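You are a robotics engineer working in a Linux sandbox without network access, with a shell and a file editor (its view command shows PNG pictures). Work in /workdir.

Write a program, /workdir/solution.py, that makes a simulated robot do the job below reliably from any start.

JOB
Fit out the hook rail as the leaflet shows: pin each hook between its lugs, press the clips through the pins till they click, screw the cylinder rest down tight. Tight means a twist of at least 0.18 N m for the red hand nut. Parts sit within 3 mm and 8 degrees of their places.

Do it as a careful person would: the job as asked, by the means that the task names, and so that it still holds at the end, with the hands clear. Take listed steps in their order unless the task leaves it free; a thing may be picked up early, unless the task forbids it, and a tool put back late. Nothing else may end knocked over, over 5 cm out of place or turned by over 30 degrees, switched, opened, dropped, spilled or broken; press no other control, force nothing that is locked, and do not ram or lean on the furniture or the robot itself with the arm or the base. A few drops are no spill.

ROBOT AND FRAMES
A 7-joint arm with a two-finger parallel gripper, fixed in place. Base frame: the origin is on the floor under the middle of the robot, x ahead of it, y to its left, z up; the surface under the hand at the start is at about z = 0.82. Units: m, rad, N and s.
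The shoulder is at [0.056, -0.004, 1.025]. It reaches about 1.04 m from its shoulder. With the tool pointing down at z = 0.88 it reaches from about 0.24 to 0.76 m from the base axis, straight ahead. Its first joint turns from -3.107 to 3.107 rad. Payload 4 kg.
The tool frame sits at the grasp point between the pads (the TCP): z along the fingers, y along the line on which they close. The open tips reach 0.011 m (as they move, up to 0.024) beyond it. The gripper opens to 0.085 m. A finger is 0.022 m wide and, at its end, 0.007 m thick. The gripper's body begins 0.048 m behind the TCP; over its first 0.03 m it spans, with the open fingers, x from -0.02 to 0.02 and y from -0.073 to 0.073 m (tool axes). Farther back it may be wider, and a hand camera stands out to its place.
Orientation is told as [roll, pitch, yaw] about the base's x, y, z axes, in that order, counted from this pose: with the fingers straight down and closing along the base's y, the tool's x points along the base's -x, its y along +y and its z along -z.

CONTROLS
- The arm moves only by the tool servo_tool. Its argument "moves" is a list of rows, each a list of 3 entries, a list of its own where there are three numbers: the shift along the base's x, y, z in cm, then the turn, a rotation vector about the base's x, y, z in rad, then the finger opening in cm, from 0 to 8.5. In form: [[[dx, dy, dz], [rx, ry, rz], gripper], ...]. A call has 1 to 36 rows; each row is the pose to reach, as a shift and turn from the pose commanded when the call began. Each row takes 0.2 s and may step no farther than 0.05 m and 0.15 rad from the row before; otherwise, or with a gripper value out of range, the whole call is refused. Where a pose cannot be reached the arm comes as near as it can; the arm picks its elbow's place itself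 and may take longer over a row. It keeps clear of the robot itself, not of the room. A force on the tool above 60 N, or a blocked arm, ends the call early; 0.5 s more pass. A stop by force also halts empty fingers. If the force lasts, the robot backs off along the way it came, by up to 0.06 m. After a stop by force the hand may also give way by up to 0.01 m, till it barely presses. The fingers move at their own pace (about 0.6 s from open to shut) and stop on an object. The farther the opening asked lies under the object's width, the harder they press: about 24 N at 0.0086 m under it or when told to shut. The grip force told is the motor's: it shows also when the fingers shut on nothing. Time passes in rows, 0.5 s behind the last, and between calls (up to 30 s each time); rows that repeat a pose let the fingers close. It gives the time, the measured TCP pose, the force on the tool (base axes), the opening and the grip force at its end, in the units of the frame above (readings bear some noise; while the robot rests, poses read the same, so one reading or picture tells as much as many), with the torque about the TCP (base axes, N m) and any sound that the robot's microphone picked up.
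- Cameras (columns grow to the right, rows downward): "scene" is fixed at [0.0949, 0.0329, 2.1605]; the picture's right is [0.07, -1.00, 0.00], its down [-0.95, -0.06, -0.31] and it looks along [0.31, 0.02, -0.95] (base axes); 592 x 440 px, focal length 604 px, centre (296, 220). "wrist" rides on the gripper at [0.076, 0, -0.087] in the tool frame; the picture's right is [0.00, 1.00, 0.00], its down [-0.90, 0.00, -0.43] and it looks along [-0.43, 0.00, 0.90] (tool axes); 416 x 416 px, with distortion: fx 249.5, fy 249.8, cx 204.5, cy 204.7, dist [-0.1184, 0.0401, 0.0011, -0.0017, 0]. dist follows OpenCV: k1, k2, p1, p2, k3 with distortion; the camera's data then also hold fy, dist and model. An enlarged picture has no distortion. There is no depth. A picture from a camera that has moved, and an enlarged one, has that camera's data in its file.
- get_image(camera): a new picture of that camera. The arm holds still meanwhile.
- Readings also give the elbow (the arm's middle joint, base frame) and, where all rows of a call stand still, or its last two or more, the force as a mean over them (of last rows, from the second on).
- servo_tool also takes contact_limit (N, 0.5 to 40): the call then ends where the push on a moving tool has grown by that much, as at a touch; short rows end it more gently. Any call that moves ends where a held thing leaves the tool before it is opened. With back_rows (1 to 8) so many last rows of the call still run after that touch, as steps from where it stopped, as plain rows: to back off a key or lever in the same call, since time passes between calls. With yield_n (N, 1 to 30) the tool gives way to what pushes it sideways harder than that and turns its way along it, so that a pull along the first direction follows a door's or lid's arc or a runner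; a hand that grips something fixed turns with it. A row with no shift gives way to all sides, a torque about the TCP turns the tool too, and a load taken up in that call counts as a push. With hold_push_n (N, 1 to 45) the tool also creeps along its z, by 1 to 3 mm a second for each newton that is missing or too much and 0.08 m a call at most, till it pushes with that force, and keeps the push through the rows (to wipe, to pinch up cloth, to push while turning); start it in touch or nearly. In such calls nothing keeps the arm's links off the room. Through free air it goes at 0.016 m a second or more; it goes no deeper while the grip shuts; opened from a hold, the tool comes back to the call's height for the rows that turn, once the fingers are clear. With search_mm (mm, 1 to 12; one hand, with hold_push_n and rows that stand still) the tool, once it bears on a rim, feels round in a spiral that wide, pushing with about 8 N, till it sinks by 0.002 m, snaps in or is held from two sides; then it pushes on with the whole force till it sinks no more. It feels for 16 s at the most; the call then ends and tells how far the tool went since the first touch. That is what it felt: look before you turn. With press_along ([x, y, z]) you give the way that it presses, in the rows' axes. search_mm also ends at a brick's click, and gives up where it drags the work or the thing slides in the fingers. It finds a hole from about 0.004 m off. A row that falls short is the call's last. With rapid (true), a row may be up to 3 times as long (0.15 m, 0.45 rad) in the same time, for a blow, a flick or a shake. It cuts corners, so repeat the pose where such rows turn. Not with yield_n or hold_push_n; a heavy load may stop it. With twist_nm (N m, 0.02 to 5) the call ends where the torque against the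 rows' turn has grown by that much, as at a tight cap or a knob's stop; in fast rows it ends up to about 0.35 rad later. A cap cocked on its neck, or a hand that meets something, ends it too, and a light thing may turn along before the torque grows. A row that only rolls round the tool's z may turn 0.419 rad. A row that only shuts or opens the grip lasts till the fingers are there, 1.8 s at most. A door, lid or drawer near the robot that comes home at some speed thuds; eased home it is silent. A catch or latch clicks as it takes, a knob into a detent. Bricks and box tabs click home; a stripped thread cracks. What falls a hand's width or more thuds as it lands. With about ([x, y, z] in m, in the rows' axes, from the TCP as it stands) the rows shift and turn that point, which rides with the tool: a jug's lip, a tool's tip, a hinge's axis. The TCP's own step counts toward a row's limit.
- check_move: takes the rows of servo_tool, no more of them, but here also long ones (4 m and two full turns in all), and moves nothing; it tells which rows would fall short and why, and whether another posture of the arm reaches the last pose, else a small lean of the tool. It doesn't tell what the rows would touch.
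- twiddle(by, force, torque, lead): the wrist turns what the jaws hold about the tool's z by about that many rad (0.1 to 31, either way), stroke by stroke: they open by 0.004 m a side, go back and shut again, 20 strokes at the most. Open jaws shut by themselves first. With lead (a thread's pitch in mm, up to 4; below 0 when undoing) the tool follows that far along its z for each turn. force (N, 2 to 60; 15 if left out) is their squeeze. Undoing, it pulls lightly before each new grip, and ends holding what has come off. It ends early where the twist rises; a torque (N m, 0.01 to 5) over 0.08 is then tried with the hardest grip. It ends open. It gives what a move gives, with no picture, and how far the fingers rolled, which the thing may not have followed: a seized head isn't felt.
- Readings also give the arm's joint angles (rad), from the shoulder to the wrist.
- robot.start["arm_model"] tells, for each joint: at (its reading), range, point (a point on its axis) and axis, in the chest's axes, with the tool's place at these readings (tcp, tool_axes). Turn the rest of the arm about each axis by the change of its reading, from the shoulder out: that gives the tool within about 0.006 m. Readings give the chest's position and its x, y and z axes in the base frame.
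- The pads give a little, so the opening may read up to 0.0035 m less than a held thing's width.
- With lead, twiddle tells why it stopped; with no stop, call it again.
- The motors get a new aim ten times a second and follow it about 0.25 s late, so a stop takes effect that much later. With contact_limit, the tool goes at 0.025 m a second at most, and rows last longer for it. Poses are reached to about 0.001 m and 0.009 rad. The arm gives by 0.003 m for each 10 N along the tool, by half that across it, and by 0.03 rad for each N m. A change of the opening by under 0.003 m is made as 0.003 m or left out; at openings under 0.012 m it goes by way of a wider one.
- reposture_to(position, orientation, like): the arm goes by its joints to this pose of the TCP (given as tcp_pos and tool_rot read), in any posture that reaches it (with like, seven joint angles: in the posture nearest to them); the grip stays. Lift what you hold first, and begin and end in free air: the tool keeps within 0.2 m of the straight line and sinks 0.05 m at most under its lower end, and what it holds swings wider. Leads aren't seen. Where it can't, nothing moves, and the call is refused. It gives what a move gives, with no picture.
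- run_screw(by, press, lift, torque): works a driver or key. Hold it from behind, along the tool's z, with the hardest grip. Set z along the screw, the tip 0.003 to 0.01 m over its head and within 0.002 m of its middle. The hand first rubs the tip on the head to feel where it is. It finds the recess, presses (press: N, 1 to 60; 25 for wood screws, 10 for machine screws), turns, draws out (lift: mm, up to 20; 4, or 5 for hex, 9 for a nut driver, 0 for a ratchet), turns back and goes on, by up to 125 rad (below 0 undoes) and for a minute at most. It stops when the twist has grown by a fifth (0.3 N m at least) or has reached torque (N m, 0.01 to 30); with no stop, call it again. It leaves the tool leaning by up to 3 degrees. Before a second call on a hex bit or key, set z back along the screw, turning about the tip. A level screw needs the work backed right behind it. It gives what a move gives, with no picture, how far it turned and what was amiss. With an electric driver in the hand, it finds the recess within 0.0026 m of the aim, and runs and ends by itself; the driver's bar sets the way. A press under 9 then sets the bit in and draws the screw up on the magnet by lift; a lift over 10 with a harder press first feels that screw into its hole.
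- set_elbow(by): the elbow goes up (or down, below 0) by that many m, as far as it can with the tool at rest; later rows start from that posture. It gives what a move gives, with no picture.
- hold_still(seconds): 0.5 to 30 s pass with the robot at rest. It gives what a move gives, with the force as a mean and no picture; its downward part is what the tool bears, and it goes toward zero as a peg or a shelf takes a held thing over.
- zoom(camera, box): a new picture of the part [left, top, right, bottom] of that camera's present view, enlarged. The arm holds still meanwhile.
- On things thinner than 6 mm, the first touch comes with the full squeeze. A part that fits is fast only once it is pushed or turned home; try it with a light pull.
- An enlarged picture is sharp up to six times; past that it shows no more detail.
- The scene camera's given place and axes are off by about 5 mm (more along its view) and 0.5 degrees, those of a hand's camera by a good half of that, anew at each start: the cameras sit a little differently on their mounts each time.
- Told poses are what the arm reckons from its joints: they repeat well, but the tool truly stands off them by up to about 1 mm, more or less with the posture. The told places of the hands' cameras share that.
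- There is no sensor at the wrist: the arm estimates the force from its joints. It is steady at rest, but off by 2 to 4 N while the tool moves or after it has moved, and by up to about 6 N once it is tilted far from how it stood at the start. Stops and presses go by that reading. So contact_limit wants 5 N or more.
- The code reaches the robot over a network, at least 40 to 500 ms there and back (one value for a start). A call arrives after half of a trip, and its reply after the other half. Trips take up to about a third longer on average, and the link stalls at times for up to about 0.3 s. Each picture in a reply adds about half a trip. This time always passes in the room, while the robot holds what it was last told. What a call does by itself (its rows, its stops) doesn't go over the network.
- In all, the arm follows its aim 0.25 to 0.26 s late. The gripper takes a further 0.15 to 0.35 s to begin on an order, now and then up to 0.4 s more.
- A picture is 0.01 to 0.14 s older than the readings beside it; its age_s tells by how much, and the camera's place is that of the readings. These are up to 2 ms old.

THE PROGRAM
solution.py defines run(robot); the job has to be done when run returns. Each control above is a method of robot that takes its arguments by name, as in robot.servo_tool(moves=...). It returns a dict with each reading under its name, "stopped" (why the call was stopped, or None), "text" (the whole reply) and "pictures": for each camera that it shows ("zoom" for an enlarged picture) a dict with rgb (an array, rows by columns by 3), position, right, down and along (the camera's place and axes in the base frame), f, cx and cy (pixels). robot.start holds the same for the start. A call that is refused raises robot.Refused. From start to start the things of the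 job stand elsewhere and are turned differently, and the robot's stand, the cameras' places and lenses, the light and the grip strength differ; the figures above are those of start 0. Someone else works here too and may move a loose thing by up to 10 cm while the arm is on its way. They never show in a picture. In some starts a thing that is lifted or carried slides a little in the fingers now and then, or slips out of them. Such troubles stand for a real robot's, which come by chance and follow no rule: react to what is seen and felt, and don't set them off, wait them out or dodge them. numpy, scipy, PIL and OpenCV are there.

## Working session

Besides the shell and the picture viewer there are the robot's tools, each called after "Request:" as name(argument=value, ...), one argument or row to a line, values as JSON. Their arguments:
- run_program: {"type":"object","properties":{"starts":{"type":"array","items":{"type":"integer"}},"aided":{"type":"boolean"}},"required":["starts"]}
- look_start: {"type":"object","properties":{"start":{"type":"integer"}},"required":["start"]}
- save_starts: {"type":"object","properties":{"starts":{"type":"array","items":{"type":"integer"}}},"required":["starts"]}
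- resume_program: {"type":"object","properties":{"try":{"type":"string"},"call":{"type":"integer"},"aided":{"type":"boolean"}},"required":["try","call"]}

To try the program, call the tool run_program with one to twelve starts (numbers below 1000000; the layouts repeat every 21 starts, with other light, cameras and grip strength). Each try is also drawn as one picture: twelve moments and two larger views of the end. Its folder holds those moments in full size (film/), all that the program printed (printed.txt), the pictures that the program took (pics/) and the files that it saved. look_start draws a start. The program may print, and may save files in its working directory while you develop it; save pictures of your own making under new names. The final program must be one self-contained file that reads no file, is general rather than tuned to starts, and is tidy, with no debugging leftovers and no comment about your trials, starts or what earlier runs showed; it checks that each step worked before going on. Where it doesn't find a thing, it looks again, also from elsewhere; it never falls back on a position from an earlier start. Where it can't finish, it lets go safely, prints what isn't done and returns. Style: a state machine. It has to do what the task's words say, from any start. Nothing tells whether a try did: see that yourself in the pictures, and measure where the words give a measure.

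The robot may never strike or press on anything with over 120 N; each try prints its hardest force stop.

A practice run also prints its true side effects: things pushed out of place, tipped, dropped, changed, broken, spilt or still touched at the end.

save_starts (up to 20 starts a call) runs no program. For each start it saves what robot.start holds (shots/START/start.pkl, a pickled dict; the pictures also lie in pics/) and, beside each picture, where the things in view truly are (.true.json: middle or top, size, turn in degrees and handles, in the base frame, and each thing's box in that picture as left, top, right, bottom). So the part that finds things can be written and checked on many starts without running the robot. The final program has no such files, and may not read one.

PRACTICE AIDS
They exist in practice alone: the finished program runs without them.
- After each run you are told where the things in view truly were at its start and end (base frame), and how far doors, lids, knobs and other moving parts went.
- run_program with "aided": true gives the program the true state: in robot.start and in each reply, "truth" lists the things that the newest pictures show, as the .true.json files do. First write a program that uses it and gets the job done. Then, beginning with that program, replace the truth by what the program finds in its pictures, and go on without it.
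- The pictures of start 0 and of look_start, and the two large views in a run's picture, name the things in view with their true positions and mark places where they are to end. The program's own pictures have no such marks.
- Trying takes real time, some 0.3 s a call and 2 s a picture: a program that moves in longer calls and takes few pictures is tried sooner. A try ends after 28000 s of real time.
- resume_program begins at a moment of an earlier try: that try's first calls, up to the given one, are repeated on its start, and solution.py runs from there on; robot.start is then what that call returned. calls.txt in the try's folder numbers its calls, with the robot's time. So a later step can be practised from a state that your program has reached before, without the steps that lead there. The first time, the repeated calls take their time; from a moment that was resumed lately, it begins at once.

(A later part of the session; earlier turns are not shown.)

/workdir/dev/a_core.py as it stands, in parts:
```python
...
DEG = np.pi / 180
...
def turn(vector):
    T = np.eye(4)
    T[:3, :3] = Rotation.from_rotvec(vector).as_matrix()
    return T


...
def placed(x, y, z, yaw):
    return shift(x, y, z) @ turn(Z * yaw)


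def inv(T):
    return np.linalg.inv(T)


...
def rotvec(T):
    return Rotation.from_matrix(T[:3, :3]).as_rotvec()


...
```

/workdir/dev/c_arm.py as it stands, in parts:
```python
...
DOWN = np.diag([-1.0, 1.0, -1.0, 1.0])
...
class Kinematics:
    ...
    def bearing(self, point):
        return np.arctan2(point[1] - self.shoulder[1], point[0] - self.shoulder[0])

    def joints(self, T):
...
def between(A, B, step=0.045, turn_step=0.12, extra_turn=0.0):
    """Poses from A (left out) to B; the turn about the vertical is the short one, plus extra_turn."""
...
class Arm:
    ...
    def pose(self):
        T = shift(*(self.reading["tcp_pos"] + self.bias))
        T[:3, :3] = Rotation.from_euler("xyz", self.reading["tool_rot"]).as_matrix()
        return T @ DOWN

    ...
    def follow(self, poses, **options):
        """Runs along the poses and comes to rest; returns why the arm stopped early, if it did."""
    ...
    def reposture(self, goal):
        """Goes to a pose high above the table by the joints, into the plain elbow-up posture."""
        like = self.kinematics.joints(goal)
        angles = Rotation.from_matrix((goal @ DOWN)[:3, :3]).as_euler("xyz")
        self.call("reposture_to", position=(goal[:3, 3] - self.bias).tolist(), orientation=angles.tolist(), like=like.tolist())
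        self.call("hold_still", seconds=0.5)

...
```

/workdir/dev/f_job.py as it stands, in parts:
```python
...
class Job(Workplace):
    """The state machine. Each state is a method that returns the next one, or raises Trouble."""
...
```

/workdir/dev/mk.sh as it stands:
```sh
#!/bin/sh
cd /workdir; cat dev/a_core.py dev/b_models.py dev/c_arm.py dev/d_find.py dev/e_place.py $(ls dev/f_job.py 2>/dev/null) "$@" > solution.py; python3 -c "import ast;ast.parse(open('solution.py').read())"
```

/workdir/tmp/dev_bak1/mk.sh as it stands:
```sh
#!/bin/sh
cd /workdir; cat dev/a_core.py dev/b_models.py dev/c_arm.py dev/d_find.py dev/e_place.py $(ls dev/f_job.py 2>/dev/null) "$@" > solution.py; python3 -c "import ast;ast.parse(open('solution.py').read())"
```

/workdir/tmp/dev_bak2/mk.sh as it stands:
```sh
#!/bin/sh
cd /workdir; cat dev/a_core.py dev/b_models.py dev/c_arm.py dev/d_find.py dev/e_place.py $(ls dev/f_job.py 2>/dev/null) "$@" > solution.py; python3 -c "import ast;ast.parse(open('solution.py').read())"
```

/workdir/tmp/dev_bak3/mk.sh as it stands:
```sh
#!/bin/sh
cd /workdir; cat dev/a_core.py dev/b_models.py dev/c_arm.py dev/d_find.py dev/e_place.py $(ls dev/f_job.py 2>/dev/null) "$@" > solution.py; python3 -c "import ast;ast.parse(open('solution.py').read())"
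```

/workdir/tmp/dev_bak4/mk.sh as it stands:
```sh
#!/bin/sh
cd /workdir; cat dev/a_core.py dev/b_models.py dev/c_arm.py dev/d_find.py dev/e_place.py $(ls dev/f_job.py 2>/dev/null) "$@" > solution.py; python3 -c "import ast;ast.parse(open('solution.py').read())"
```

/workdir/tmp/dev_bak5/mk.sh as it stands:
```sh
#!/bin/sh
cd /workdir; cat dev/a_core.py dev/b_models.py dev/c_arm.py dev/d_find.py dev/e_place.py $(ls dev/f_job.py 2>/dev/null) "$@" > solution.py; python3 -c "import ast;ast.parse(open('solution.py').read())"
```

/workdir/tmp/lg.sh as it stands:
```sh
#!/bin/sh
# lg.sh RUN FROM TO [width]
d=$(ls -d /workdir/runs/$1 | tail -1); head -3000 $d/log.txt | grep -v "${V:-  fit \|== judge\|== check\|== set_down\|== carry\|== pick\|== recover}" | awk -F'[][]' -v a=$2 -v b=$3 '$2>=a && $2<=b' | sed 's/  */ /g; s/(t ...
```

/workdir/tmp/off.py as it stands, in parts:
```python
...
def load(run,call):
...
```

```bash
cd /workdir; V="  fit " tmp/lg.sh '042_start18*' 0 2000 200 | grep -n -i -B3 -A3 "trouble\|blocked\|unwind" | head -150
```

```text
1-[0] == survey t 0
2:[1] {} stop: row 2: the arm was blocked (arm near the robot's body) {'stops so far': 1} F [ 1. 1.5 -0.4] w 85.2
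3:[1] !! TROUBLE the arm cannot rise
4-[1] == recover t 1
5-[1] == survey t 1
6:[2] {} stop: row 2: the arm was blocked (arm near the robot's body) {'stops so far': 2} F [ 1.1 0.6 -1. ] w 85.2
7:[2] !! TROUBLE the arm cannot rise
8-[2] == recover t 2
9-[2] == survey t 2
10:[3] {} stop: row 1: the arm was blocked (arm near the robot's body) {'stops so far': 3} F [ 0.6 1.7 -1.3] w 85.2
11:[3] !! TROUBLE the arm cannot rise
12-[3] == recover t 3
13-[3] == survey t 3
14:[4] {} stop: row 2: the arm was blocked (arm near the robot's body) {'stops so far': 4} F [ 0.4 1. -1.6] w 85.2
15:[4] !! TROUBLE the arm cannot rise
16-[4] == recover t 4
17-[4] == survey t 4
18:[5] {} stop: row 4: the arm was blocked (arm near the robot's body) {'out of reach, approached as far as the arm can': "row 4 (row 4: the arm would meet the robot's body; short by 0.016 m and 0.0 rad)
19-[6] call reposture_to {'position': [0.3000713376410109, 0.4510262761036213, 1.2095727199691197], 'orientation': [0.0, 0.4450589592585539, -2.0507374949969845], 'like': [1.0908551585928086, 0.153322865
20-[7] call hold_still {'seconds': 0.5} stop: None {'stops so far': 5} F [-0.75 2.16 -2.14] w 85.2
21-[8] {} stop: None {'stops so far': 5} F [-0.73 2.16 -2.13] w 85.2
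--
372-[338] == carry right pin t 671
373-[339] hold change [-2.09 -0.06 2.17 0.17 -0.88 -0.89] w 22.0 grip 21.9 q 0.83
374-[340] {} stop: row 4: the held thing left the tool {'stops so far': 5} F [ 1.23 0.49 -0.81] w 0.0
375:[340] !! TROUBLE the arm stopped (stopped in row 4: the held thing left the tool)
376-[340] == recover right pin t 673
377-[341] {} stop: None {'stops so far': 5} F [ 0.99 1.13 -1.33] w 34.0
378-[341] == find right pin t 675
--
384-[348] {} stop: None {'stops so far': 5} F [-0.6 -0.3 0.1] w 85.2
385-[349] {} stop: None {'stops so far': 5} F [ 1.3 1.46 -2.6 ] w 85.2
386-[351] {} stop: None {'stops so far': 5} F [0.7 0. 0.9] w 85.2
387:[352] {} stop: row 10: the arm was blocked (arm near the robot's body) {'stops so far': 6} F [1. 0.2 1.3] w 85.2
388:[352] >> unwind [ 1.77 0.65 -0.09 1.35 0.38 1.56 0.62]
389:[353] {} stop: row 3: the arm was blocked (arm near the robot's body) {'stops so far': 7} F [1.3 0.2 1.2] w 85.2
390-[354] joints [ 1.77 0.63 -0.1 1.31 0.38 1.62 0.63] -> [2.05 0.76 0.53 0.71 0.07 2.06 0.99] model [1.88 0.74 0. 0.7 0.36 2.1 0.8 ]
391-[354] {} stop: out of reach, approached as far as the arm can {'out of reach, approached as far as the arm can': 'row 4 (row 4: joint 6 at its end (1 is at the shoulder); short by 0.028 m and 0.0 rad)
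392:[354] !! TROUBLE the arm cannot rise
393-[354] == recover right pin t 705
394-[354] == find right pin t 705
395-[355] joints [2.05 0.76 0.53 0.71 0.07 2.06 0.99] -> [ 2.16 0.68 0.86 0.9 -0.13 1.92 1.14] model [1.82 0.61 0. 0.88 0.29 1.95 0.8 ]
396-[355] {} stop: out of reach, approached as far as the arm can {'out of reach, approached as far as the arm can': "row 2 (row 2: the arm would meet the robot's body; short by 0.022 m and 0.122 rad)", '
397:[355] >> unwind [ 2.16 0.68 0.86 0.9 -0.13 1.92 1.14]
398-[356] joints [ 2.16 0.68 0.86 0.9 -0.13 1.92 1.14] -> [ 2.06 0.7 0.65 0.71 -0.05 2.05 1.05] model [1.85 0.67 0. 0.69 0.3 2.08 0.82]
399-[356] {} stop: out of reach, approached as far as the arm can {'out of reach, approached as far as the arm can': "row 1 (row 1: the arm would meet the robot's body; short by 0.012 m and 0.0 rad)", 'st
400:[357] !! TROUBLE reposture_to was refused: it found no way there; nothing moved
401-[357] == recover right pin t 708
402-[357] == find right pin t 708
403-[358] joints [ 2.06 0.7 0.65 0.71 -0.05 2.05 1.05] -> [ 2.06 0.7 0.65 0.71 -0.05 2.05 1.05] model [1.85 0.67 0. 0.69 0.3 2.08 0.82]
404-[358] {} stop: out of reach, approached as far as the arm can {'out of reach, approached as far as the arm can': "row 1 (row 1: the arm would meet the robot's body; short by 0.025 m and 0.122 rad)", '
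405:[358] >> unwind [ 2.06 0.7 0.65 0.71 -0.05 2.05 1.05]
406-[359] joints [ 2.06 0.7 0.65 0.71 -0.05 2.05 1.05] -> [ 2.06 0.7 0.65 0.71 -0.05 2.05 1.05] model [1.85 0.67 0. 0.69 0.3 2.08 0.82]
407-[359] {} stop: out of reach, approached as far as the arm can {'out of reach, approached as far as the arm can': 'row 1 (row 1: joint 6 at its end (1 is at the shoulder); short by 0.036 m and 0.0 rad)
408:[360] !! TROUBLE reposture_to was refused: it found no way there; nothing moved
409-[360] == recover right pin t 710
410-[360] == find right pin t 710
411-[361] joints [ 2.06 0.7 0.65 0.71 -0.05 2.05 1.05] -> [ 2.06 0.7 0.65 0.71 -0.05 2.05 1.05] model [1.85 0.67 0. 0.69 0.3 2.08 0.82]
412-[361] {} stop: out of reach, approached as far as the arm can {'out of reach, approached as far as the arm can': "row 1 (row 1: the arm would meet the robot's body; short by 0.025 m and 0.122 rad)", '
413:[361] >> unwind [ 2.06 0.7 0.65 0.71 -0.05 2.05 1.05]
414-[362] joints [ 2.06 0.7 0.65 0.71 -0.05 2.05 1.05] -> [ 2.06 0.7 0.65 0.71 -0.05 2.05 1.05] model [1.85 0.67 0. 0.69 0.3 2.08 0.82]
415-[362] {} stop: out of reach, approached as far as the arm can {'out of reach, approached as far as the arm can': 'row 1 (row 1: joint 6 at its end (1 is at the shoulder); short by 0.036 m and 0.0 rad)
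416:[363] !! TROUBLE reposture_to was refused: it found no way there; nothing moved
417-[363] == recover right pin t 711
418-[363] == find right pin t 711
419-[364] joints [ 2.06 0.7 0.65 0.71 -0.05 2.05 1.05] -> [ 2.06 0.7 0.65 0.71 -0.05 2.05 1.05] model [1.85 0.67 0. 0.69 0.3 2.08 0.82]
420-[364] {} stop: out of reach, approached as far as the arm can {'out of reach, approached as far as the arm can': "row 1 (row 1: the arm would meet the robot's body; short by 0.025 m and 0.122 rad)", '
421:[364] >> unwind [ 2.06 0.7 0.65 0.71 -0.05 2.05 1.05]
422-[365] joints [ 2.06 0.7 0.65 0.71 -0.05 2.05 1.05] -> [ 2.06 0.7 0.65 0.71 -0.05 2.05 1.05] model [1.85 0.67 0. 0.69 0.3 2.08 0.82]
423-[365] {} stop: out of reach, approached as far as the arm can {'out of reach, approached as far as the arm can': 'row 1 (row 1: joint 6 at its end (1 is at the shoulder); short by 0.036 m and 0.0 rad)
424:[366] !! TROUBLE reposture_to was refused: it found no way there; nothing moved
425-[366] == recover right pin t 713
426-[366] == find right pin t 713
427-[367] joints [ 2.06 0.7 0.65 0.71 -0.05 2.05 1.05] -> [ 2.06 0.7 0.65 0.71 -0.05 2.05 1.05] model [1.85 0.67 0. 0.69 0.3 2.08 0.82]
428-[367] {} stop: out of reach, approached as far as the arm can {'out of reach, approached as far as the arm can': "row 1 (row 1: the arm would meet the robot's body; short by 0.025 m and 0.122 rad)", '
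429:[367] >> unwind [ 2.06 0.7 0.65 0.71 -0.05 2.05 1.05]
430-[368] joints [ 2.06 0.7 0.65 0.71 -0.05 2.05 1.05] -> [ 2.06 0.7 0.65 0.71 -0.05 2.05 1.05] model [1.85 0.67 0. 0.69 0.3 2.08 0.82]
431-[368] {} stop: out of reach, approached as far as the arm can {'out of reach, approached as far as the arm can': 'row 1 (row 1: joint 6 at its end (1 is at the shoulder); short by 0.036 m and 0.0 rad)
432:[369] !! TROUBLE reposture_to was refused: it found no way there; nothing moved
433-[369] == recover right pin t 715
434-[369] == find right pin t 715
435-[370] joints [ 2.06 0.7 0.65 0.71 -0.05 2.05 1.05] -> [ 2.06 0.7 0.65 0.71 -0.05 2.05 1.05] model [1.85 0.67 0. 0.69 0.3 2.08 0.82]
436-[370] {} stop: out of reach, approached as far as the arm can {'out of reach, approached as far as the arm can': "row 1 (row 1: the arm would meet the robot's body; short by 0.025 m and 0.122 rad)", '
437:[370] >> unwind [ 2.06 0.7 0.65 0.71 -0.05 2.05 1.05]
438-[371] joints [ 2.06 0.7 0.65 0.71 -0.05 2.05 1.05] -> [ 2.06 0.7 0.65 0.71 -0.05 2.05 1.05] model [1.85 0.67 0. 0.69 0.3 2.08 0.82]
439-[371] {} stop: out of reach, approached as far as the arm can {'out of reach, approached as far as the arm can': 'row 1 (row 1: joint 6 at its end (1 is at the shoulder); short by 0.036 m and 0.0 rad)
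440:[372] !! TROUBLE reposture_to was refused: it found no way there; nothing moved
441-[372] == recover right pin t 716
442-[372] == find right pin t 716
443-[373] joints [ 2.06 0.7 0.65 0.71 -0.05 2.05 1.05] -> [ 2.06 0.7 0.65 0.71 -0.05 2.05 1.05] model [1.85 0.67 0. 0.69 0.3 2.08 0.82]
444-[373] {} stop: out of reach, approached as far as the arm can {'out of reach, approached as far as the arm can': "row 1 (row 1: the arm would meet the robot's body; short by 0.025 m and 0.122 rad)", '
445:[373] >> unwind [ 2.06 0.7 0.65 0.71 -0.05 2.05 1.05]
446-[374] joints [ 2.06 0.7 0.65 0.71 -0.05 2.05 1.05] -> [ 2.06 0.7 0.65 0.71 -0.05 2.05 1.05] model [1.85 0.67 0. 0.69 0.3 2.08 0.82]
447-[374] {} stop: out of reach, approached as far as the arm can {'out of reach, approached as far as the arm can': 'row 1 (row 1: joint 6 at its end (1 is at the shoulder); short by 0.036 m and 0.0 rad)
448:[375] !! TROUBLE reposture_to was refused: it found no way there; nothing moved
449-[375] == recover right pin t 718
450-[375] == finish right pin t 718
451-[376] {} stop: None {'stops so far': 7} F [ 0.6 1.07 -1.66] w 85.2
```

```bash
cd /workdir; ls runs/042_start18 runs/042_start18/film; cat runs/042_start18/calls.txt | sed -n '1,8p;345,358p' | cut -c1-250
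```

```text
runs/042_start18:
album.pkl
calls.txt
data.pkl
film
film.png
log.txt
pics
printed.txt
snaps.pkl
solution.py

runs/042_start18/film:
00_0s.png
01_33s.png
02_58s.png
03_94s.png
04_122s.png
05_174s.png
06_219s.png
07_303s.png
08_378s.png
09_532s.png
10_622s.png
11_722s.png
1 1.4 s servo_tool
2 2.2 s servo_tool
3 3.0 s servo_tool
4 3.8 s servo_tool
5 5.1 s servo_tool
6 9.2 s reposture_to
7 10.3 s hold_still
8 11.7 s servo_tool
345 684.6 s servo_tool
346 684.7 s zoom
347 688.7 s servo_tool
348 692.5 s servo_tool
349 694.9 s servo_tool
350 695.0 s zoom
351 698.9 s servo_tool
352 701.4 s servo_tool
353 702.4 s servo_tool
354 705.0 s servo_tool
355 706.7 s servo_tool
356 708.0 s servo_tool
357 708.9 s servo_tool
358 709.7 s servo_tool
```

View /workdir/runs/042_start18/film.png

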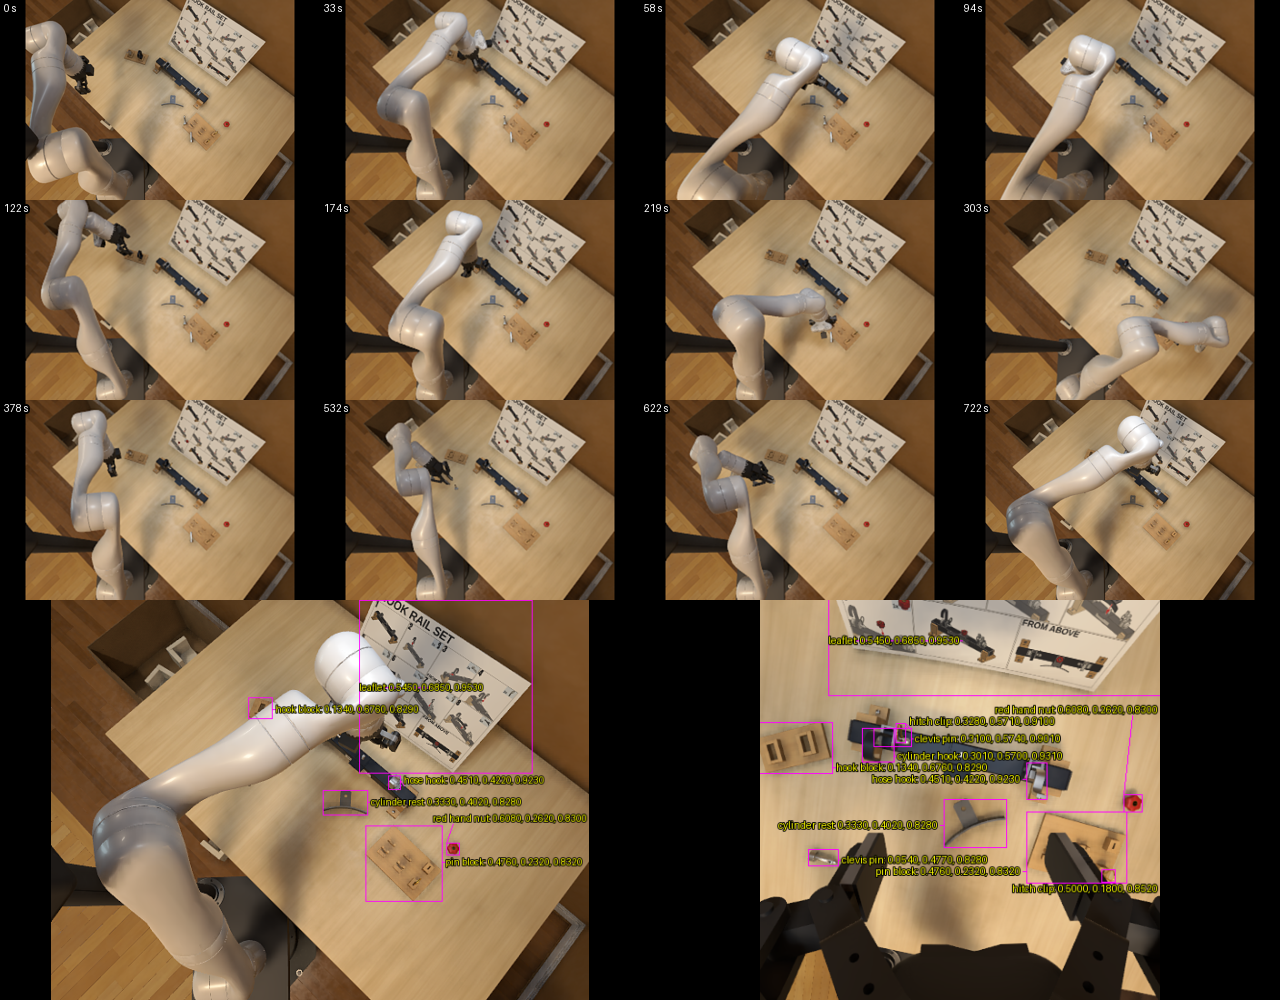

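```bash
cd /workdir; ls shots | tr '\n' ' '; python3 - <<'E'
import cv2,numpy as np,glob,json,pickle
ims=[]
for n in range(20):
    p=f'shots/{n}/start.pkl'
    try: s=pickle.load(open(p,'rb'))
    except Exception as e: print(n,e); continue
    c=s['pictures']['scene']; print(n,np.round(c['position'],2),np.round(c['along'],2),np.round(s['tcp_pos'],2),np.round(s['joint angles'],2))
    im=cv2.resize(c['rgb'][...,::-1],(370,275),interpolation=cv2.INTER_AREA).copy(); cv2.putText(im,str(n),(5,20),0,0.7,(0,255,0),2); ims.append(im)
while len(ims)%4: ims.append(ims[0]*0)
cv2.imwrite('tmp/a.png',np.vstack([np.hstack(ims[i:i+4]) for i in range(0,len(ims),4)]))
E
```

```text
0 1 10 11 12 13 14 15 16 17 18 19 2 3 4 5 6 7 8 9 0 [0.09 0.03 2.16] [ 0.31  0.02 -0.95] [0.46 0.03 1.12] [-0.71  0.42 -1.21  1.38  0.39  1.61  2.69]
1 [-0.49  0.56  1.46] [ 0.8  -0.22 -0.56] [0.12 0.36 1.18] [ 1.46  0.12  0.06  1.29 -0.01  1.74  1.74]
2 [0.07 0.33 1.85] [ 0.14  0.06 -0.99] [0.38 0.25 1.15] [ 0.62  0.24 -0.06  1.24  0.01  1.67  2.46]
3 [ 0.28 -0.13  1.84] [ 0.25  0.34 -0.91] [ 0.36 -0.12  1.15] [-0.26  0.01  0.11  1.52 -0.    1.61 -2.77]
4 [ 0.4  -0.31  1.82] [ 0.15  0.22 -0.96] [0.5  0.21 1.1 ] [ 0.09  0.5  -0.66  1.12  0.3   1.61  2.46]
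5 [0.16 0.28 1.85] [ 0.22  0.14 -0.96] [-0.    0.38  1.17] [ 1.74  0.17  0.    1.27 -0.    1.7   1.41]
6 [ 0.63 -0.27  1.43] [-0.34  0.75 -0.58] [0.11 0.36 1.15] [ 1.4   0.12 -0.03  1.42  0.    1.61  1.71]
7 [0.14 0.22 1.88] [ 0.16  0.12 -0.98] [0.   0.38 1.16] [ 1.76  0.16  0.05  1.32 -0.01  1.66  1.43]
8 [ 0.15 -0.27  1.83] [ 0.32  0.06 -0.94] [0.46 0.05 1.11] [-0.68  0.43 -1.23  1.39  0.4   1.6   2.63]
9 [0.2  0.1  1.88] [ 0.14  0.23 -0.96] [0.39 0.24 1.17] [ 0.56  0.24 -0.08  1.17  0.02  1.73  2.51]
10 [0.22 0.1  1.87] [ 0.23  0.02 -0.97] [ 0.35 -0.15  1.2 ] [ 0.    0.03  0.52  1.33 -0.01  1.79 -2.63]
11 [-0.36  0.33  1.54] [ 0.78  0.08 -0.62] [0.18 0.33 1.17] [ 1.24  0.09  0.02  1.38 -0.    1.67  1.92]
12 [0.19 0.24 1.87] [ 0.06  0.16 -0.99] [0.17 0.34 1.19] [ 1.32  0.11  0.07  1.27 -0.01  1.76  1.89]
13 [ 0.24 -0.05  2.21] [ 0.08  0.25 -0.97] [0.37 0.07 1.16] [ 2.05 -0.42  1.26  1.51  0.41  1.75  2.4 ]
14 [0.24 0.04 1.85] [ 0.07  0.41 -0.91] [-0.03  0.38  1.17] [ 1.56  0.19 -0.31  1.24  0.06  1.71  1.28]
15 [0.55 0.58 1.44] [-0.04 -0.84 -0.54] [ 0.31 -0.29  1.11] [-0.84  0.17  0.02  1.46 -0.    1.51 -2.29]
16 [-0.04  0.42  1.79] [ 0.24 -0.02 -0.97] [0.29 0.24 1.18] [ 0.93  0.04  0.13  1.4  -0.01  1.7   2.34]
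17 [ 0.7  -0.36  1.49] [-0.33  0.72 -0.61] [0.27 0.26 1.12] [ 0.86  0.05 -0.02  1.58  0.    1.51  2.26]
18 [0.27 0.14 1.82] [ 0.01  0.26 -0.97] [-0.04  0.44  1.08] [ 1.6   0.35 -0.28  1.35  0.09  1.45  1.27]
19 [-0.3   0.56  1.64] [ 0.6  -0.15 -0.78] [0.37 0.27 1.13] [ 0.71  0.24 -0.    1.3   0.    1.6   2.43]
```

View /workdir/tmp/a.png

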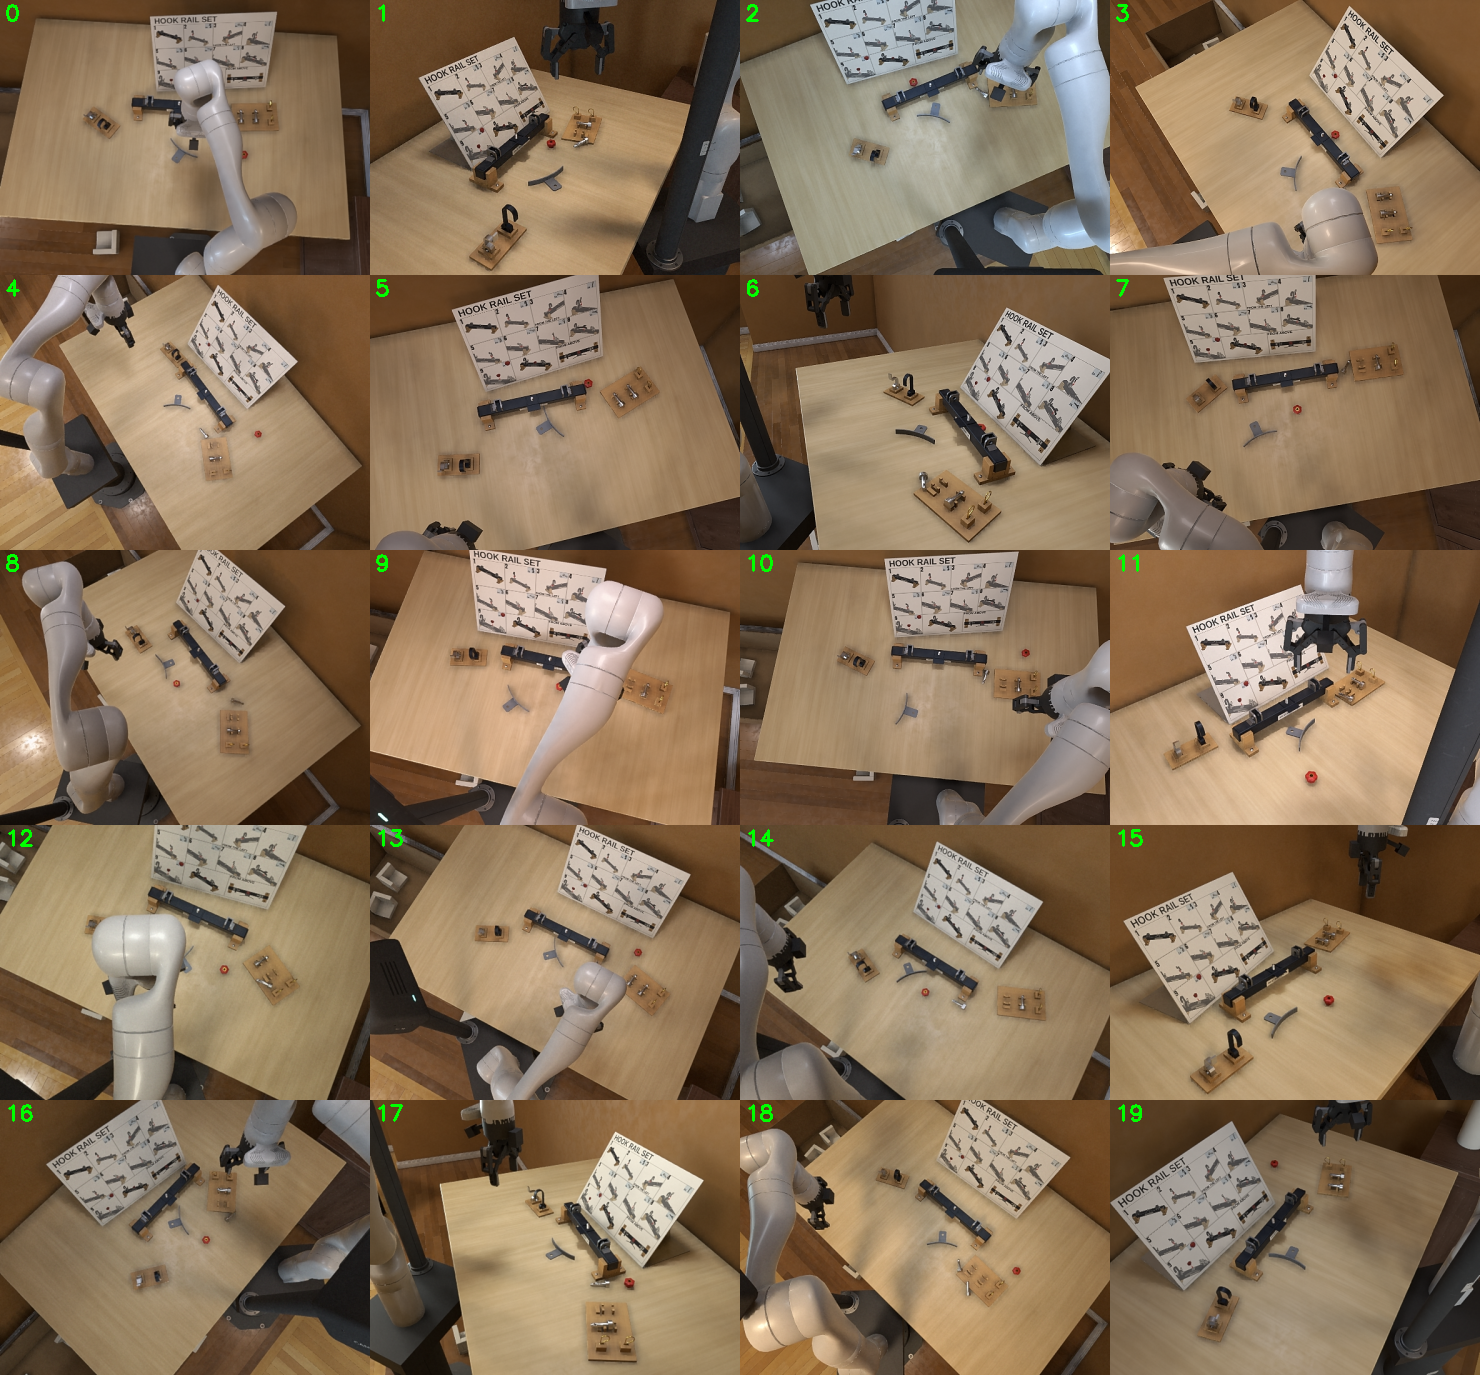

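```bash
cd /workdir; cat > tmp/x2.py <<'E'

def run(robot):
    j=Job(robot)
    def P(b,r,z,lean=0,spin=0): return placed(0.056+r*np.cos(b*DEG),r*np.sin(b*DEG),z,(b+spin)*DEG)@turn(Y*lean*DEG)@DOWN
    print(robot.start['arm_model'])
    j.reposture(P(30,0.5,1.2))
    first=True
    for r in (0.35,0.45,0.55,0.65):
      for z in (0.86,0.95,1.05,1.13,1.21):
        now=j.pose
        bs=list(range(40,141,4))
        poses=[P(30,r,z)]+[P(b,r,z) for b in bs]
        rows=[[((T[:3,3]-now[:3,3])*100).tolist(),rotvec(T@inv(now)).tolist(),8.5] for T in poses]
        try: rep=robot.check_move(moves=rows)
        except robot.Refused as e: print('refused',e); continue
        if first: print(rep); first=False
        print(r,z,np.round(j.kinematics.joints(P(90,r,z)),2),rep['text'][:420])
E
dev/mk.sh tmp/x2.py
```

```text
(no output)
```

Request:
run_program(
  starts=[18],
  aided=true,
)

```text
start 18: the program ran to its end; ended at 9 s after 22 calls; force stops 0; side effects: none; picture: runs/049_start18/film.png
truly, at the start (base frame, m): cylinder hook middle [0.162, 0.656, 0.873], turned -21.0 degrees; clevis pin middle [0.391, 0.292, 0.832], turned 92.0 degrees; hose hook middle [0.101, 0.681, 0.865], turned -21.0 degrees; clevis pin middle [0.42, 0.203, 0.833], turned 88.0 degrees; cylinder rest middle [0.333, 0.402, 0.828], turned -6.0 degrees; red hand nut middle [0.608, 0.262, 0.83], turned -70.0 degrees; hook block middle [0.134, 0.676, 0.829], turned -21.0 degrees
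truly, at the end (base frame, m): cylinder hook middle [0.162, 0.656, 0.873], turned -21.0 degrees; clevis pin middle [0.391, 0.292, 0.832], turned 92.0 degrees; hose hook middle [0.101, 0.681, 0.865], turned -21.0 degrees; clevis pin middle [0.42, 0.203, 0.833], turned 88.0 degrees; cylinder rest middle [0.333, 0.402, 0.828], turned -6.0 degrees; hitch clip middle [0.499, 0.179, 0.852], turned -48.0 degrees; hitch clip middle [0.541, 0.217, 0.852], turned -48.0 degrees; red hand nut middle [0.608, 0.262, 0.83], turned -70.0 degrees; pin block middle [0.475, 0.232, 0.832], turned -48.0 degrees
another posture of the arm reaches the last pose)
0.35 1.21 [ 1.6   0.11  0.    1.22 -0.    1.82  3.11] would fall short: row 19, 20, 21, 22, 23, 24, 25, 26, 27 (row 19: the arm would meet the robot's body; short by 0.024 m and 0.07 rad; another posture of the arm reaches the last pose)
0.45 0.86 [ 1.59  0.55  0.    1.77 -0.    0.82  3.12] every row is in reach
0.45 0.95 [ 1.59  0.42  0.    1.64 -0.    1.08  3.12] every row is in reach
0.45 1.05 [ 1.59  0.34  0.    1.42 -0.    1.37  3.12] every row is in reach
0.45 1.13 [ 1.59  0.33  0.    1.19 -0.    1.62  3.12] every row is in reach
0.45 1.21 [ 1.59  0.37  0.    0.87 -0.    1.9   3.12] would fall short: row 23, 24, 25, 26, 27 (row 23: the arm would meet the robot's body; short by 0.03 m and 0.07 rad; another posture of the arm reaches the last pose)
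0.55 0.86 [ 1.59  0.74  0.    1.39 -0.    1.01  3.12] every row is in reach
0.55 0.95 [ 1.59  0.64  0.    1.26 -0.    1.24  3.12] every row is in reach
0.55 1.05 [ 1.59  0.59  0.    1.02 -0.    1.53  3.12] every row is in reach
0.55 1.13 [ 1.59  0.62  0.    0.72 -0.    1.8   3.12] every row is in reach
0.55 1.21 [ 1.59  0.84  0.    0.   -0.    2.3   3.12] would fall short: row 1, 2, 3, 4, 5, 6, 7, 8, 9, 10, 11, 12, 13, 14, 15, 16, 17, 18, 19, 20, 21, 22, 23, 24, 25, 26, 27 (row 1: joint 6, 7 at its end (1 is at the shoulder); short by 0.024 m and 0.0 rad; no clear posture reaches the last pose from here; it does with the tool turned by [0.175, 0.192, 0.0] rad about the base axes)
0.65 0.86 [ 1.59  0.98  0.    0.89 -0.    1.28  3.13] every row is in reach
0.65 0.95 [ 1.59  0.92  0.    0.71 -0.    1.51  3.13] every row is in reach
0.65 1.05 [ 1.59  1.    0.    0.22 -0.    1.92  3.13] every row is in reach
0.65 1.13 [ 1.59  1.    0.    0.   -0.    2.14  3.13] would fall short: row 1, 2, 3, 4, 5, 6, 7, 8, 9, 10, 11, 12, 13, 14, 15, 16, 17, 18, 19, 20, 21, 22, 23, 24, 25, 26, 27 (row 1: joint 6, 7 at its end (1 is at the shoulder); short by 0.082 m and 0.0 rad; no clear posture reaches the last pose from here; it does with the tool turned by [-0.052, 0.524, 0.0] rad about the base axes)
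0.65 1.21 [ 1.59  0.92  0.    0.   -0.    2.22  3.13] would fall short: row 1, 2, 3, 4, 5, 6, 7, 8, 9, 10, 11, 12, 13, 14, 15, 16, 17, 18, 19, 20, 21, 22, 23, 24, 25, 26, 27 (row 1: joint 6, 7 at its end (1 is at the shoulder); short by 0.12 m and 0.0 rad; no clear posture reaches the last pose from here; it does with the tool turned by [0.332, 0.401, 0.0] rad about the base axes)
```

```bash
cd /workdir; cut -c1-330 runs/049_start18/printed.txt | head -12;  head -1 runs/049_start18/printed.txt | cut -c1-2500
```

```text
{'at': [1.59575, 0.34592, -0.2803, 1.3549, 0.09477, 1.45403, 1.27008], 'range': [[-3.05433, 3.05433], [-2.19911, 2.19911], [-3.05433, 3.05433], [0.03491, 2.53073], [-3.05433, 3.05433], [-2.04204, 2.04204], [-3.05433, 3.05433]], 'point': [[0.06, 0.0, -0.1284], [0.0654, 0.0001, 0.0], [0.07, 0.0716, 0.1979], [0.0621, 0.1411, 0.3964
{'stopped': None, 'text': 'every row is in reach', 'every row is in reach': '', 'truth': [{'name': 'cylinder hook', 'centre': [0.162, 0.656, 0.873], 'size': [0.012, 0.044, 0.091], 'yaw': -21.0, 'tilt': 0, 'foot_top_z': [0.828, 0.919]}, {'name': 'clevis pin', 'centre': [0.391, 0.292, 0.832], 'size': [0.053, 0.022, 0.017], 'yaw': 
0.35 0.86 [ 1.6   0.38  0.    2.1  -0.    0.67  3.11] every row is in reach
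0.35 0.95 [ 1.6   0.21  0.    1.95 -0.    0.98  3.11] every row is in reach
0.35 1.05 [ 1.6   0.11  0.    1.73 -0.    1.3   3.11] would fall short: row 24 (row 24: the arm would meet the robot's body; short by 0.021 m and 0.07 rad; another posture of the arm reaches the last pose)
0.35 1.13 [ 1.6   0.08  0.    1.5  -0.    1.56  3.11] would fall short: row 22 (row 22: the arm would meet the robot's body; short by 0.008 m and 0.017 rad; another posture of the arm reaches the last pose)
0.35 1.21 [ 1.6   0.11  0.    1.22 -0.    1.82  3.11] would fall short: row 19, 20, 21, 22, 23, 24, 25, 26, 27 (row 19: the arm would meet the robot's body; short by 0.024 m and 0.07 rad; another posture of the arm reaches the last pose)
0.45 0.86 [ 1.59  0.55  0.    1.77 -0.    0.82  3.12] every row is in reach
0.45 0.95 [ 1.59  0.42  0.    1.64 -0.    1.08  3.12] every row is in reach
0.45 1.05 [ 1.59  0.34  0.    1.42 -0.    1.37  3.12] every row is in reach
0.45 1.13 [ 1.59  0.33  0.    1.19 -0.    1.62  3.12] every row is in reach
0.45 1.21 [ 1.59  0.37  0.    0.87 -0.    1.9   3.12] would fall short: row 23, 24, 25, 26, 27 (row 23: the arm would meet the robot's body; short by 0.03 m and 0.07 rad; another posture of the arm reaches the last pose)
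{'at': [1.59575, 0.34592, -0.2803, 1.3549, 0.09477, 1.45403, 1.27008], 'range': [[-3.05433, 3.05433], [-2.19911, 2.19911], [-3.05433, 3.05433], [0.03491, 2.53073], [-3.05433, 3.05433], [-2.04204, 2.04204], [-3.05433, 3.05433]], 'point': [[0.06, 0.0, -0.1284], [0.0654, 0.0001, 0.0], [0.07, 0.0716, 0.1979], [0.0621, 0.1411, 0.3964], [-0.0052, 0.337, 0.3727], [-0.0366, 0.4375, 0.3603], [-0.0367, 0.4374, 0.1929]], 'axis': [[0.0, 0.0, 1.0], [-0.9997, -0.0249, 0.0], [0.0085, -0.339, -0.9408], [-0.9542, -0.2841, 0.0938], [0.294, -0.9487, 0.1168], [-0.9552, -0.296, -0.0001], [-0.0002, 0.0002, 1.0]], 'slides': [False, False, False, False, False, False, False], 'tcp': [-0.0367, 0.4374, 0.0508], 'tool_axes': [[-1.0, 0.0002, -0.0002], [0.0002, 1.0, -0.0002], [0.0002, -0.0002, -1.0]]}
```

```bash
cd /workdir; grep -l "robot's body" runs/*/log.txt | while read f; do echo "== $f"; grep -A1 "robot's body" $f | grep -v '^--' | cut -c1-190 | sed "s/{'out of reach, approached as far as the arm can'//; s/call servo_tool//" | head -8; done 2>/dev/null | head -120
```

```text
== runs/026_start8/log.txt
[491]    {} stop: None : "row 10 (row 10: the arm would meet the robot's body; short by 0.042 m and 0.0 rad)"} F [ 0.9 -0.7  0
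[491] !! TROUBLE the arm did not get there (it fell short)
== runs/027_start1/log.txt
[428]    {} stop: None : "row 6 (row 6: the arm would meet the robot's body; short by 0.042 m and 0.07 rad)"} F [ 1.4 -0.1 -1.
[428] !! TROUBLE the arm did not get there (it fell short)
[429]    {} stop: None : "row 1 (row 1: the arm would meet the robot's body; short by 0.033 m and 0.07 rad)"} F [ 1.1 -0.5 -1.
[429] !! TROUBLE the arm did not get there (it fell short)
[430]    {} stop: None : "row 1 (row 1: the arm would meet the robot's body; short by 0.041 m and 0.07 rad)"} F [ 1.1 -0.5 -1.
[430] !! TROUBLE the arm did not get there (it fell short)
[431]    {} stop: None : "row 1 (row 1: the arm would meet the robot's body; short by 0.041 m and 0.07 rad)"} F [ 1.1 -0.4 -1.
[431] !! TROUBLE the arm did not get there (it fell short)
== runs/027_start2/log.txt
[161]    {} stop: None : "row 6 (row 6: the arm would meet the robot's body; short by 0.011 m and 0.035 rad)"} F [-0.2 -0.9  1
[162]    {} stop: None : "row 1 (row 1: the arm would meet the robot's body; short by 0.01 m and 0.035 rad)"} F [-0.4 -0.7  1.
[162] !! TROUBLE the arm did not get there (it fell short)
[163]    {} stop: None : "row 4 (row 4: the arm would meet the robot's body; short by 0.032 m and 0.07 rad)"} F [-1.  -0.2  1.
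[163] !! TROUBLE the arm did not get there (it fell short)
[164]    {} stop: None : "row 1 (row 1: the arm would meet the robot's body; short by 0.041 m and 0.087 rad)"} F [-0.9 -0.2  1
[164] !! TROUBLE the arm did not get there (it fell short)
[165]    {} stop: None : "row 1 (row 1: the arm would meet the robot's body; short by 0.041 m and 0.087 rad)"} F [-1.  -0.3  1
== runs/040_start12/log.txt
[1]    {} stop: row 1: the arm was blocked (arm near the robot's body) {'stops so far': 1} F [ 0.1 -0.1 -0.1] M [ 0.   -0.02  0.01] w 85.3
[1] !! TROUBLE the arm stopped (stopped in row 1: the arm was blocked (arm near the robot's body))
[1] == recover  t 1
[2]    {} stop: row 1: the arm was blocked (arm near the robot's body) {'stops so far': 2} F [ 0.  -0.6  0.4] M [0.19 0.08 0.05] w 85.3
[2] !! TROUBLE the arm stopped (stopped in row 1: the arm was blocked (arm near the robot's body))
[2] == recover  t 2
[3]    {} stop: row 1: the arm was blocked (arm near the robot's body) {'stops so far': 3} F [-1.1 -0.4  1.3] M [ 0.17 -0.02  0.09] w 85.3
[3] !! TROUBLE the arm stopped (stopped in row 1: the arm was blocked (arm near the robot's body))
== runs/042_start14/log.txt
[1]    {} stop: out of reach, approached as far as the arm can : "row 4 (row 4: the arm would meet the robot's body; short by 
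[6]   fit PADS [5, 6] 0.75 1007 d [-1.07  1.88 -3.8  -0.25 -0.26  0.04]
== runs/042_start18/log.txt
[1]    {} stop: row 2: the arm was blocked (arm near the robot's body) {'stops so far': 1} F [ 1.   1.5 -0.4] M [-0.15  0.11  0.  ] w 85.2
[1] !! TROUBLE the arm cannot rise
[2]    {} stop: row 2: the arm was blocked (arm near the robot's body) {'stops so far': 2} F [ 1.1  0.6 -1. ] M [-0.02  0.09  0.  ] w 85.2
[2] !! TROUBLE the arm cannot rise
[3]    {} stop: row 1: the arm was blocked (arm near the robot's body) {'stops so far': 3} F [ 0.6  1.7 -1.3] M [-0.33  0.01  0.04] w 85.2
[3] !! TROUBLE the arm cannot rise
[4]    {} stop: row 2: the arm was blocked (arm near the robot's body) {'stops so far': 4} F [ 0.4  1.  -1.6] M [-0.27 -0.07 -0.04] w 85.2
[4] !! TROUBLE the arm cannot rise
```

```bash
cd /workdir; cat > tmp/x2.py <<'E'

def run(robot):
    np.set_printoptions(precision=2,suppress=True,linewidth=200)
    j=Job(robot)
    def P(b,r,z,lean=0,spin=90): return placed(0.056+r*np.cos(b*DEG),r*np.sin(b*DEG),z,(b+spin)*DEG)@turn(Y*lean*DEG)@DOWN
    for r,z in ((0.36,1.02),(0.45,1.02),(0.55,1.02),(0.36,1.1),(0.45,1.1),(0.55,1.1),(0.36,1.2),(0.45,1.2)):
        try:
            j.reposture(P(20,0.45,1.2))
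        except Trouble as e: print(e)
        s0=j.follow(between(j.pose,P(20,r,z)))
        s=j.follow([P(b,r,z) for b in range(24,125,4)])
        b=j.kinematics.bearing(j.pose[:3,3])/DEG
        print(r,z,s0,'|',s and s[-40:],round(b),np.array(j.reading['joint angles']),np.array(j.reading['elbow']))
        s=j.follow([P(c,r,z) for c in range(int(b)-4,19,-4)]); s2=j.follow(between(j.pose,P(20,0.45,1.2)))
        if s or s2: print('   back',s,s2)
E
dev/mk.sh tmp/x2.py
```

```text
(no output)
```

Request:
run_program(
  starts=[18,12,5],
  aided=true,
)

```text
start 18: the program ran to its end; ended at 164 s after 48 calls; force stops 0; side effects: none; picture: runs/050_start18/film.png
truly, at the start (base frame, m): cylinder hook middle [0.162, 0.656, 0.873], turned -21.0 degrees; clevis pin middle [0.391, 0.292, 0.832], turned 92.0 degrees; hose hook middle [0.101, 0.681, 0.865], turned -21.0 degrees; clevis pin middle [0.42, 0.203, 0.833], turned 88.0 degrees; cylinder rest middle [0.333, 0.402, 0.828], turned -6.0 degrees; red hand nut middle [0.608, 0.262, 0.83], turned -70.0 degrees; hook block middle [0.134, 0.676, 0.829], turned -21.0 degrees
truly, at the end (base frame, m): cylinder hook middle [0.162, 0.656, 0.873], turned -21.0 degrees; clevis pin middle [0.391, 0.292, 0.832], turned 92.0 degrees; hose hook middle [0.101, 0.681, 0.865], turned -21.0 degrees; clevis pin middle [0.42, 0.203, 0.833], turned 88.0 degrees; cylinder rest middle [0.333, 0.402, 0.828], turned -6.0 degrees; hitch clip middle [0.499, 0.179, 0.852], turned -48.0 degrees; hitch clip middle [0.541, 0.217, 0.852], turned -48.0 degrees; red hand nut middle [0.608, 0.262, 0.83], turned -70.0 degrees; pin block middle [0.475, 0.232, 0.832], turned -48.0 degrees
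0.36 1.02 None | None 125 [ 1.23  0.46 -1.35  1.74  0.47  1.32 -2.09] [0.13 0.17 1.4 ]
0.45 1.02 None | None 125 [ 1.58  0.53 -0.95  1.47  0.43  1.36 -1.96] [0.07 0.21 1.39]
0.55 1.02 None | None 125 [ 1.86  0.69 -0.68  1.07  0.41  1.5  -1.84] [-0.01  0.26  1.35]
0.36 1.1 None | None 125 [ 1.2   0.46 -1.48  1.52  0.46  1.58 -2.08] [0.14 0.16 1.41]
0.45 1.1 None | None 125 [ 1.58  0.51 -1.04  1.25  0.43  1.61 -1.96] [0.07 0.2  1.4 ]
0.55 1.1 None |  was blocked (arm near the robot's body) 108 [ 1.73  0.63 -0.37  0.83  0.21  1.71 -1.7 ] [0.03 0.25 1.37]
0.36 1.2 None |  reach, approached as far as the arm can 107 [ 0.96  0.42 -1.49  1.2   0.44  1.88 -2.04] [0.16 0.13 1.41]
0.45 1.2 None | None 125 [ 1.65  0.63 -1.39  0.88  0.7   2.02 -2.05] [0.05 0.24 1.37]

start 12: the program ran to its end; ended at 181 s after 48 calls; force stops 0; side effects: none; picture: runs/050_start12/film.png
truly, at the start (base frame, m): cylinder hook middle [0.068, 0.589, 0.873], turned -28.0 degrees; clevis pin middle [0.491, 0.32, 0.845], turned 14.0 degrees; hose hook middle [0.01, 0.622, 0.865], turned -28.0 degrees; clevis pin middle [0.473, 0.251, 0.836], turned 135.0 degrees; cylinder rest middle [0.249, 0.403, 0.828], turned -165.0 degrees; hitch clip middle [0.504, 0.21, 0.852], turned -76.0 degrees; hitch clip middle [0.559, 0.224, 0.852], turned -76.0 degrees; red hand nut middle [0.367, 0.337, 0.83], turned 157.0 degrees
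truly, at the end (base frame, m): cylinder hook middle [0.068, 0.589, 0.873], turned -28.0 degrees; clevis pin middle [0.491, 0.32, 0.845], turned 14.0 degrees; hose hook middle [0.01, 0.622, 0.865], turned -28.0 degrees; clevis pin middle [0.473, 0.251, 0.836], turned 135.0 degrees; cylinder rest middle [0.249, 0.403, 0.828], turned -165.0 degrees; hitch clip middle [0.504, 0.21, 0.852], turned -76.0 degrees; hitch clip middle [0.559, 0.224, 0.852], turned -76.0 degrees; red hand nut middle [0.367, 0.337, 0.83], turned 157.0 degrees; pin block middle [0.508, 0.268, 0.832], turned -76.0 degrees
0.36 1.02 None | None 125 [ 1.23  0.47 -1.36  1.74  0.47  1.33 -2.1 ] [0.13 0.17 1.4 ]
0.45 1.02 None | None 125 [ 1.57  0.54 -0.98  1.47  0.46  1.38 -1.99] [0.07 0.21 1.39]
0.55 1.02 None | None 125 [ 1.84  0.7  -0.71  1.07  0.44  1.5  -1.86] [-0.01  0.26  1.35]
0.36 1.1 None | None 125 [ 1.19  0.46 -1.51  1.53  0.47  1.58 -2.09] [0.14 0.17 1.4 ]
0.45 1.1 None | None 125 [ 1.57  0.52 -1.08  1.25  0.46  1.62 -1.97] [0.07 0.21 1.39]
0.55 1.1 None | None 125 [ 1.87  0.71 -0.81  0.81  0.5   1.77 -1.84] [-0.01  0.26  1.35]
0.36 1.2 None |  reach, approached as far as the arm can 112 [ 1.05  0.49 -1.63  1.2   0.53  1.92 -2.13] [0.17 0.16 1.4 ]
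0.45 1.2 None | None 125 [ 1.64  0.62 -1.38  0.88  0.69  2.01 -2.04] [0.05 0.24 1.37]

start 5: the program ran to its end; ended at 176 s after 48 calls; force stops 0; side effects: none; picture: runs/050_start5/film.png
truly, at the start (base frame, m): cylinder hook middle [0.105, 0.562, 0.873], turned -55.0 degrees; clevis pin middle [0.543, 0.274, 0.845], turned 64.0 degrees; hose hook middle [0.069, 0.617, 0.865], turned -55.0 degrees; clevis pin middle [0.592, 0.25, 0.845], turned 64.0 degrees; cylinder rest middle [0.344, 0.429, 0.828], turned 65.0 degrees; hitch clip middle [0.636, 0.214, 0.852], turned -26.0 degrees; hitch clip middle [0.66, 0.265, 0.852], turned -26.0 degrees; red hand nut middle [0.541, 0.386, 0.83], turned 142.0 degrees; hook block middle [0.094, 0.594, 0.829], turned -55.0 degrees
truly, at the end (base frame, m): cylinder hook middle [0.105, 0.562, 0.873], turned -55.0 degrees; clevis pin middle [0.543, 0.274, 0.845], turned 64.0 degrees; hose hook middle [0.069, 0.617, 0.865], turned -55.0 degrees; clevis pin middle [0.592, 0.25, 0.845], turned 64.0 degrees; cylinder rest middle [0.344, 0.429, 0.828], turned 65.0 degrees; hitch clip middle [0.636, 0.214, 0.852], turned -26.0 degrees; hitch clip middle [0.66, 0.265, 0.852], turned -26.0 degrees; red hand nut middle [0.541, 0.386, 0.83], turned 142.0 degrees; pin block middle [0.594, 0.254, 0.832], turned -26.0 degrees
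0.36 1.02 None | None 125 [ 1.22  0.47 -1.37  1.74  0.47  1.33 -2.1 ] [0.13 0.17 1.4 ]
0.45 1.02 None | None 125 [ 1.57  0.54 -0.98  1.47  0.45  1.37 -1.98] [0.07 0.21 1.39]
0.55 1.02 None | None 125 [ 1.84  0.7  -0.71  1.08  0.43  1.5  -1.86] [-0.01  0.26  1.35]
0.36 1.1 None | None 125 [ 1.19  0.47 -1.51  1.53  0.46  1.58 -2.09] [0.14 0.17 1.4 ]
0.45 1.1 None | None 125 [ 1.56  0.52 -1.08  1.26  0.46  1.61 -1.96] [0.07 0.2  1.39]
0.55 1.1 None | None 125 [ 1.87  0.71 -0.82  0.82  0.51  1.76 -1.85] [-0.01  0.26  1.35]
0.36 1.2 None |  reach, approached as far as the arm can 107 [ 0.97  0.5  -1.63  1.2   0.54  1.93 -2.14] [0.18 0.16 1.4 ]
0.45 1.2 None | None 125 [ 1.67  0.56 -1.2   0.88  0.57  1.97 -1.97] [0.05 0.22 1.38]
```

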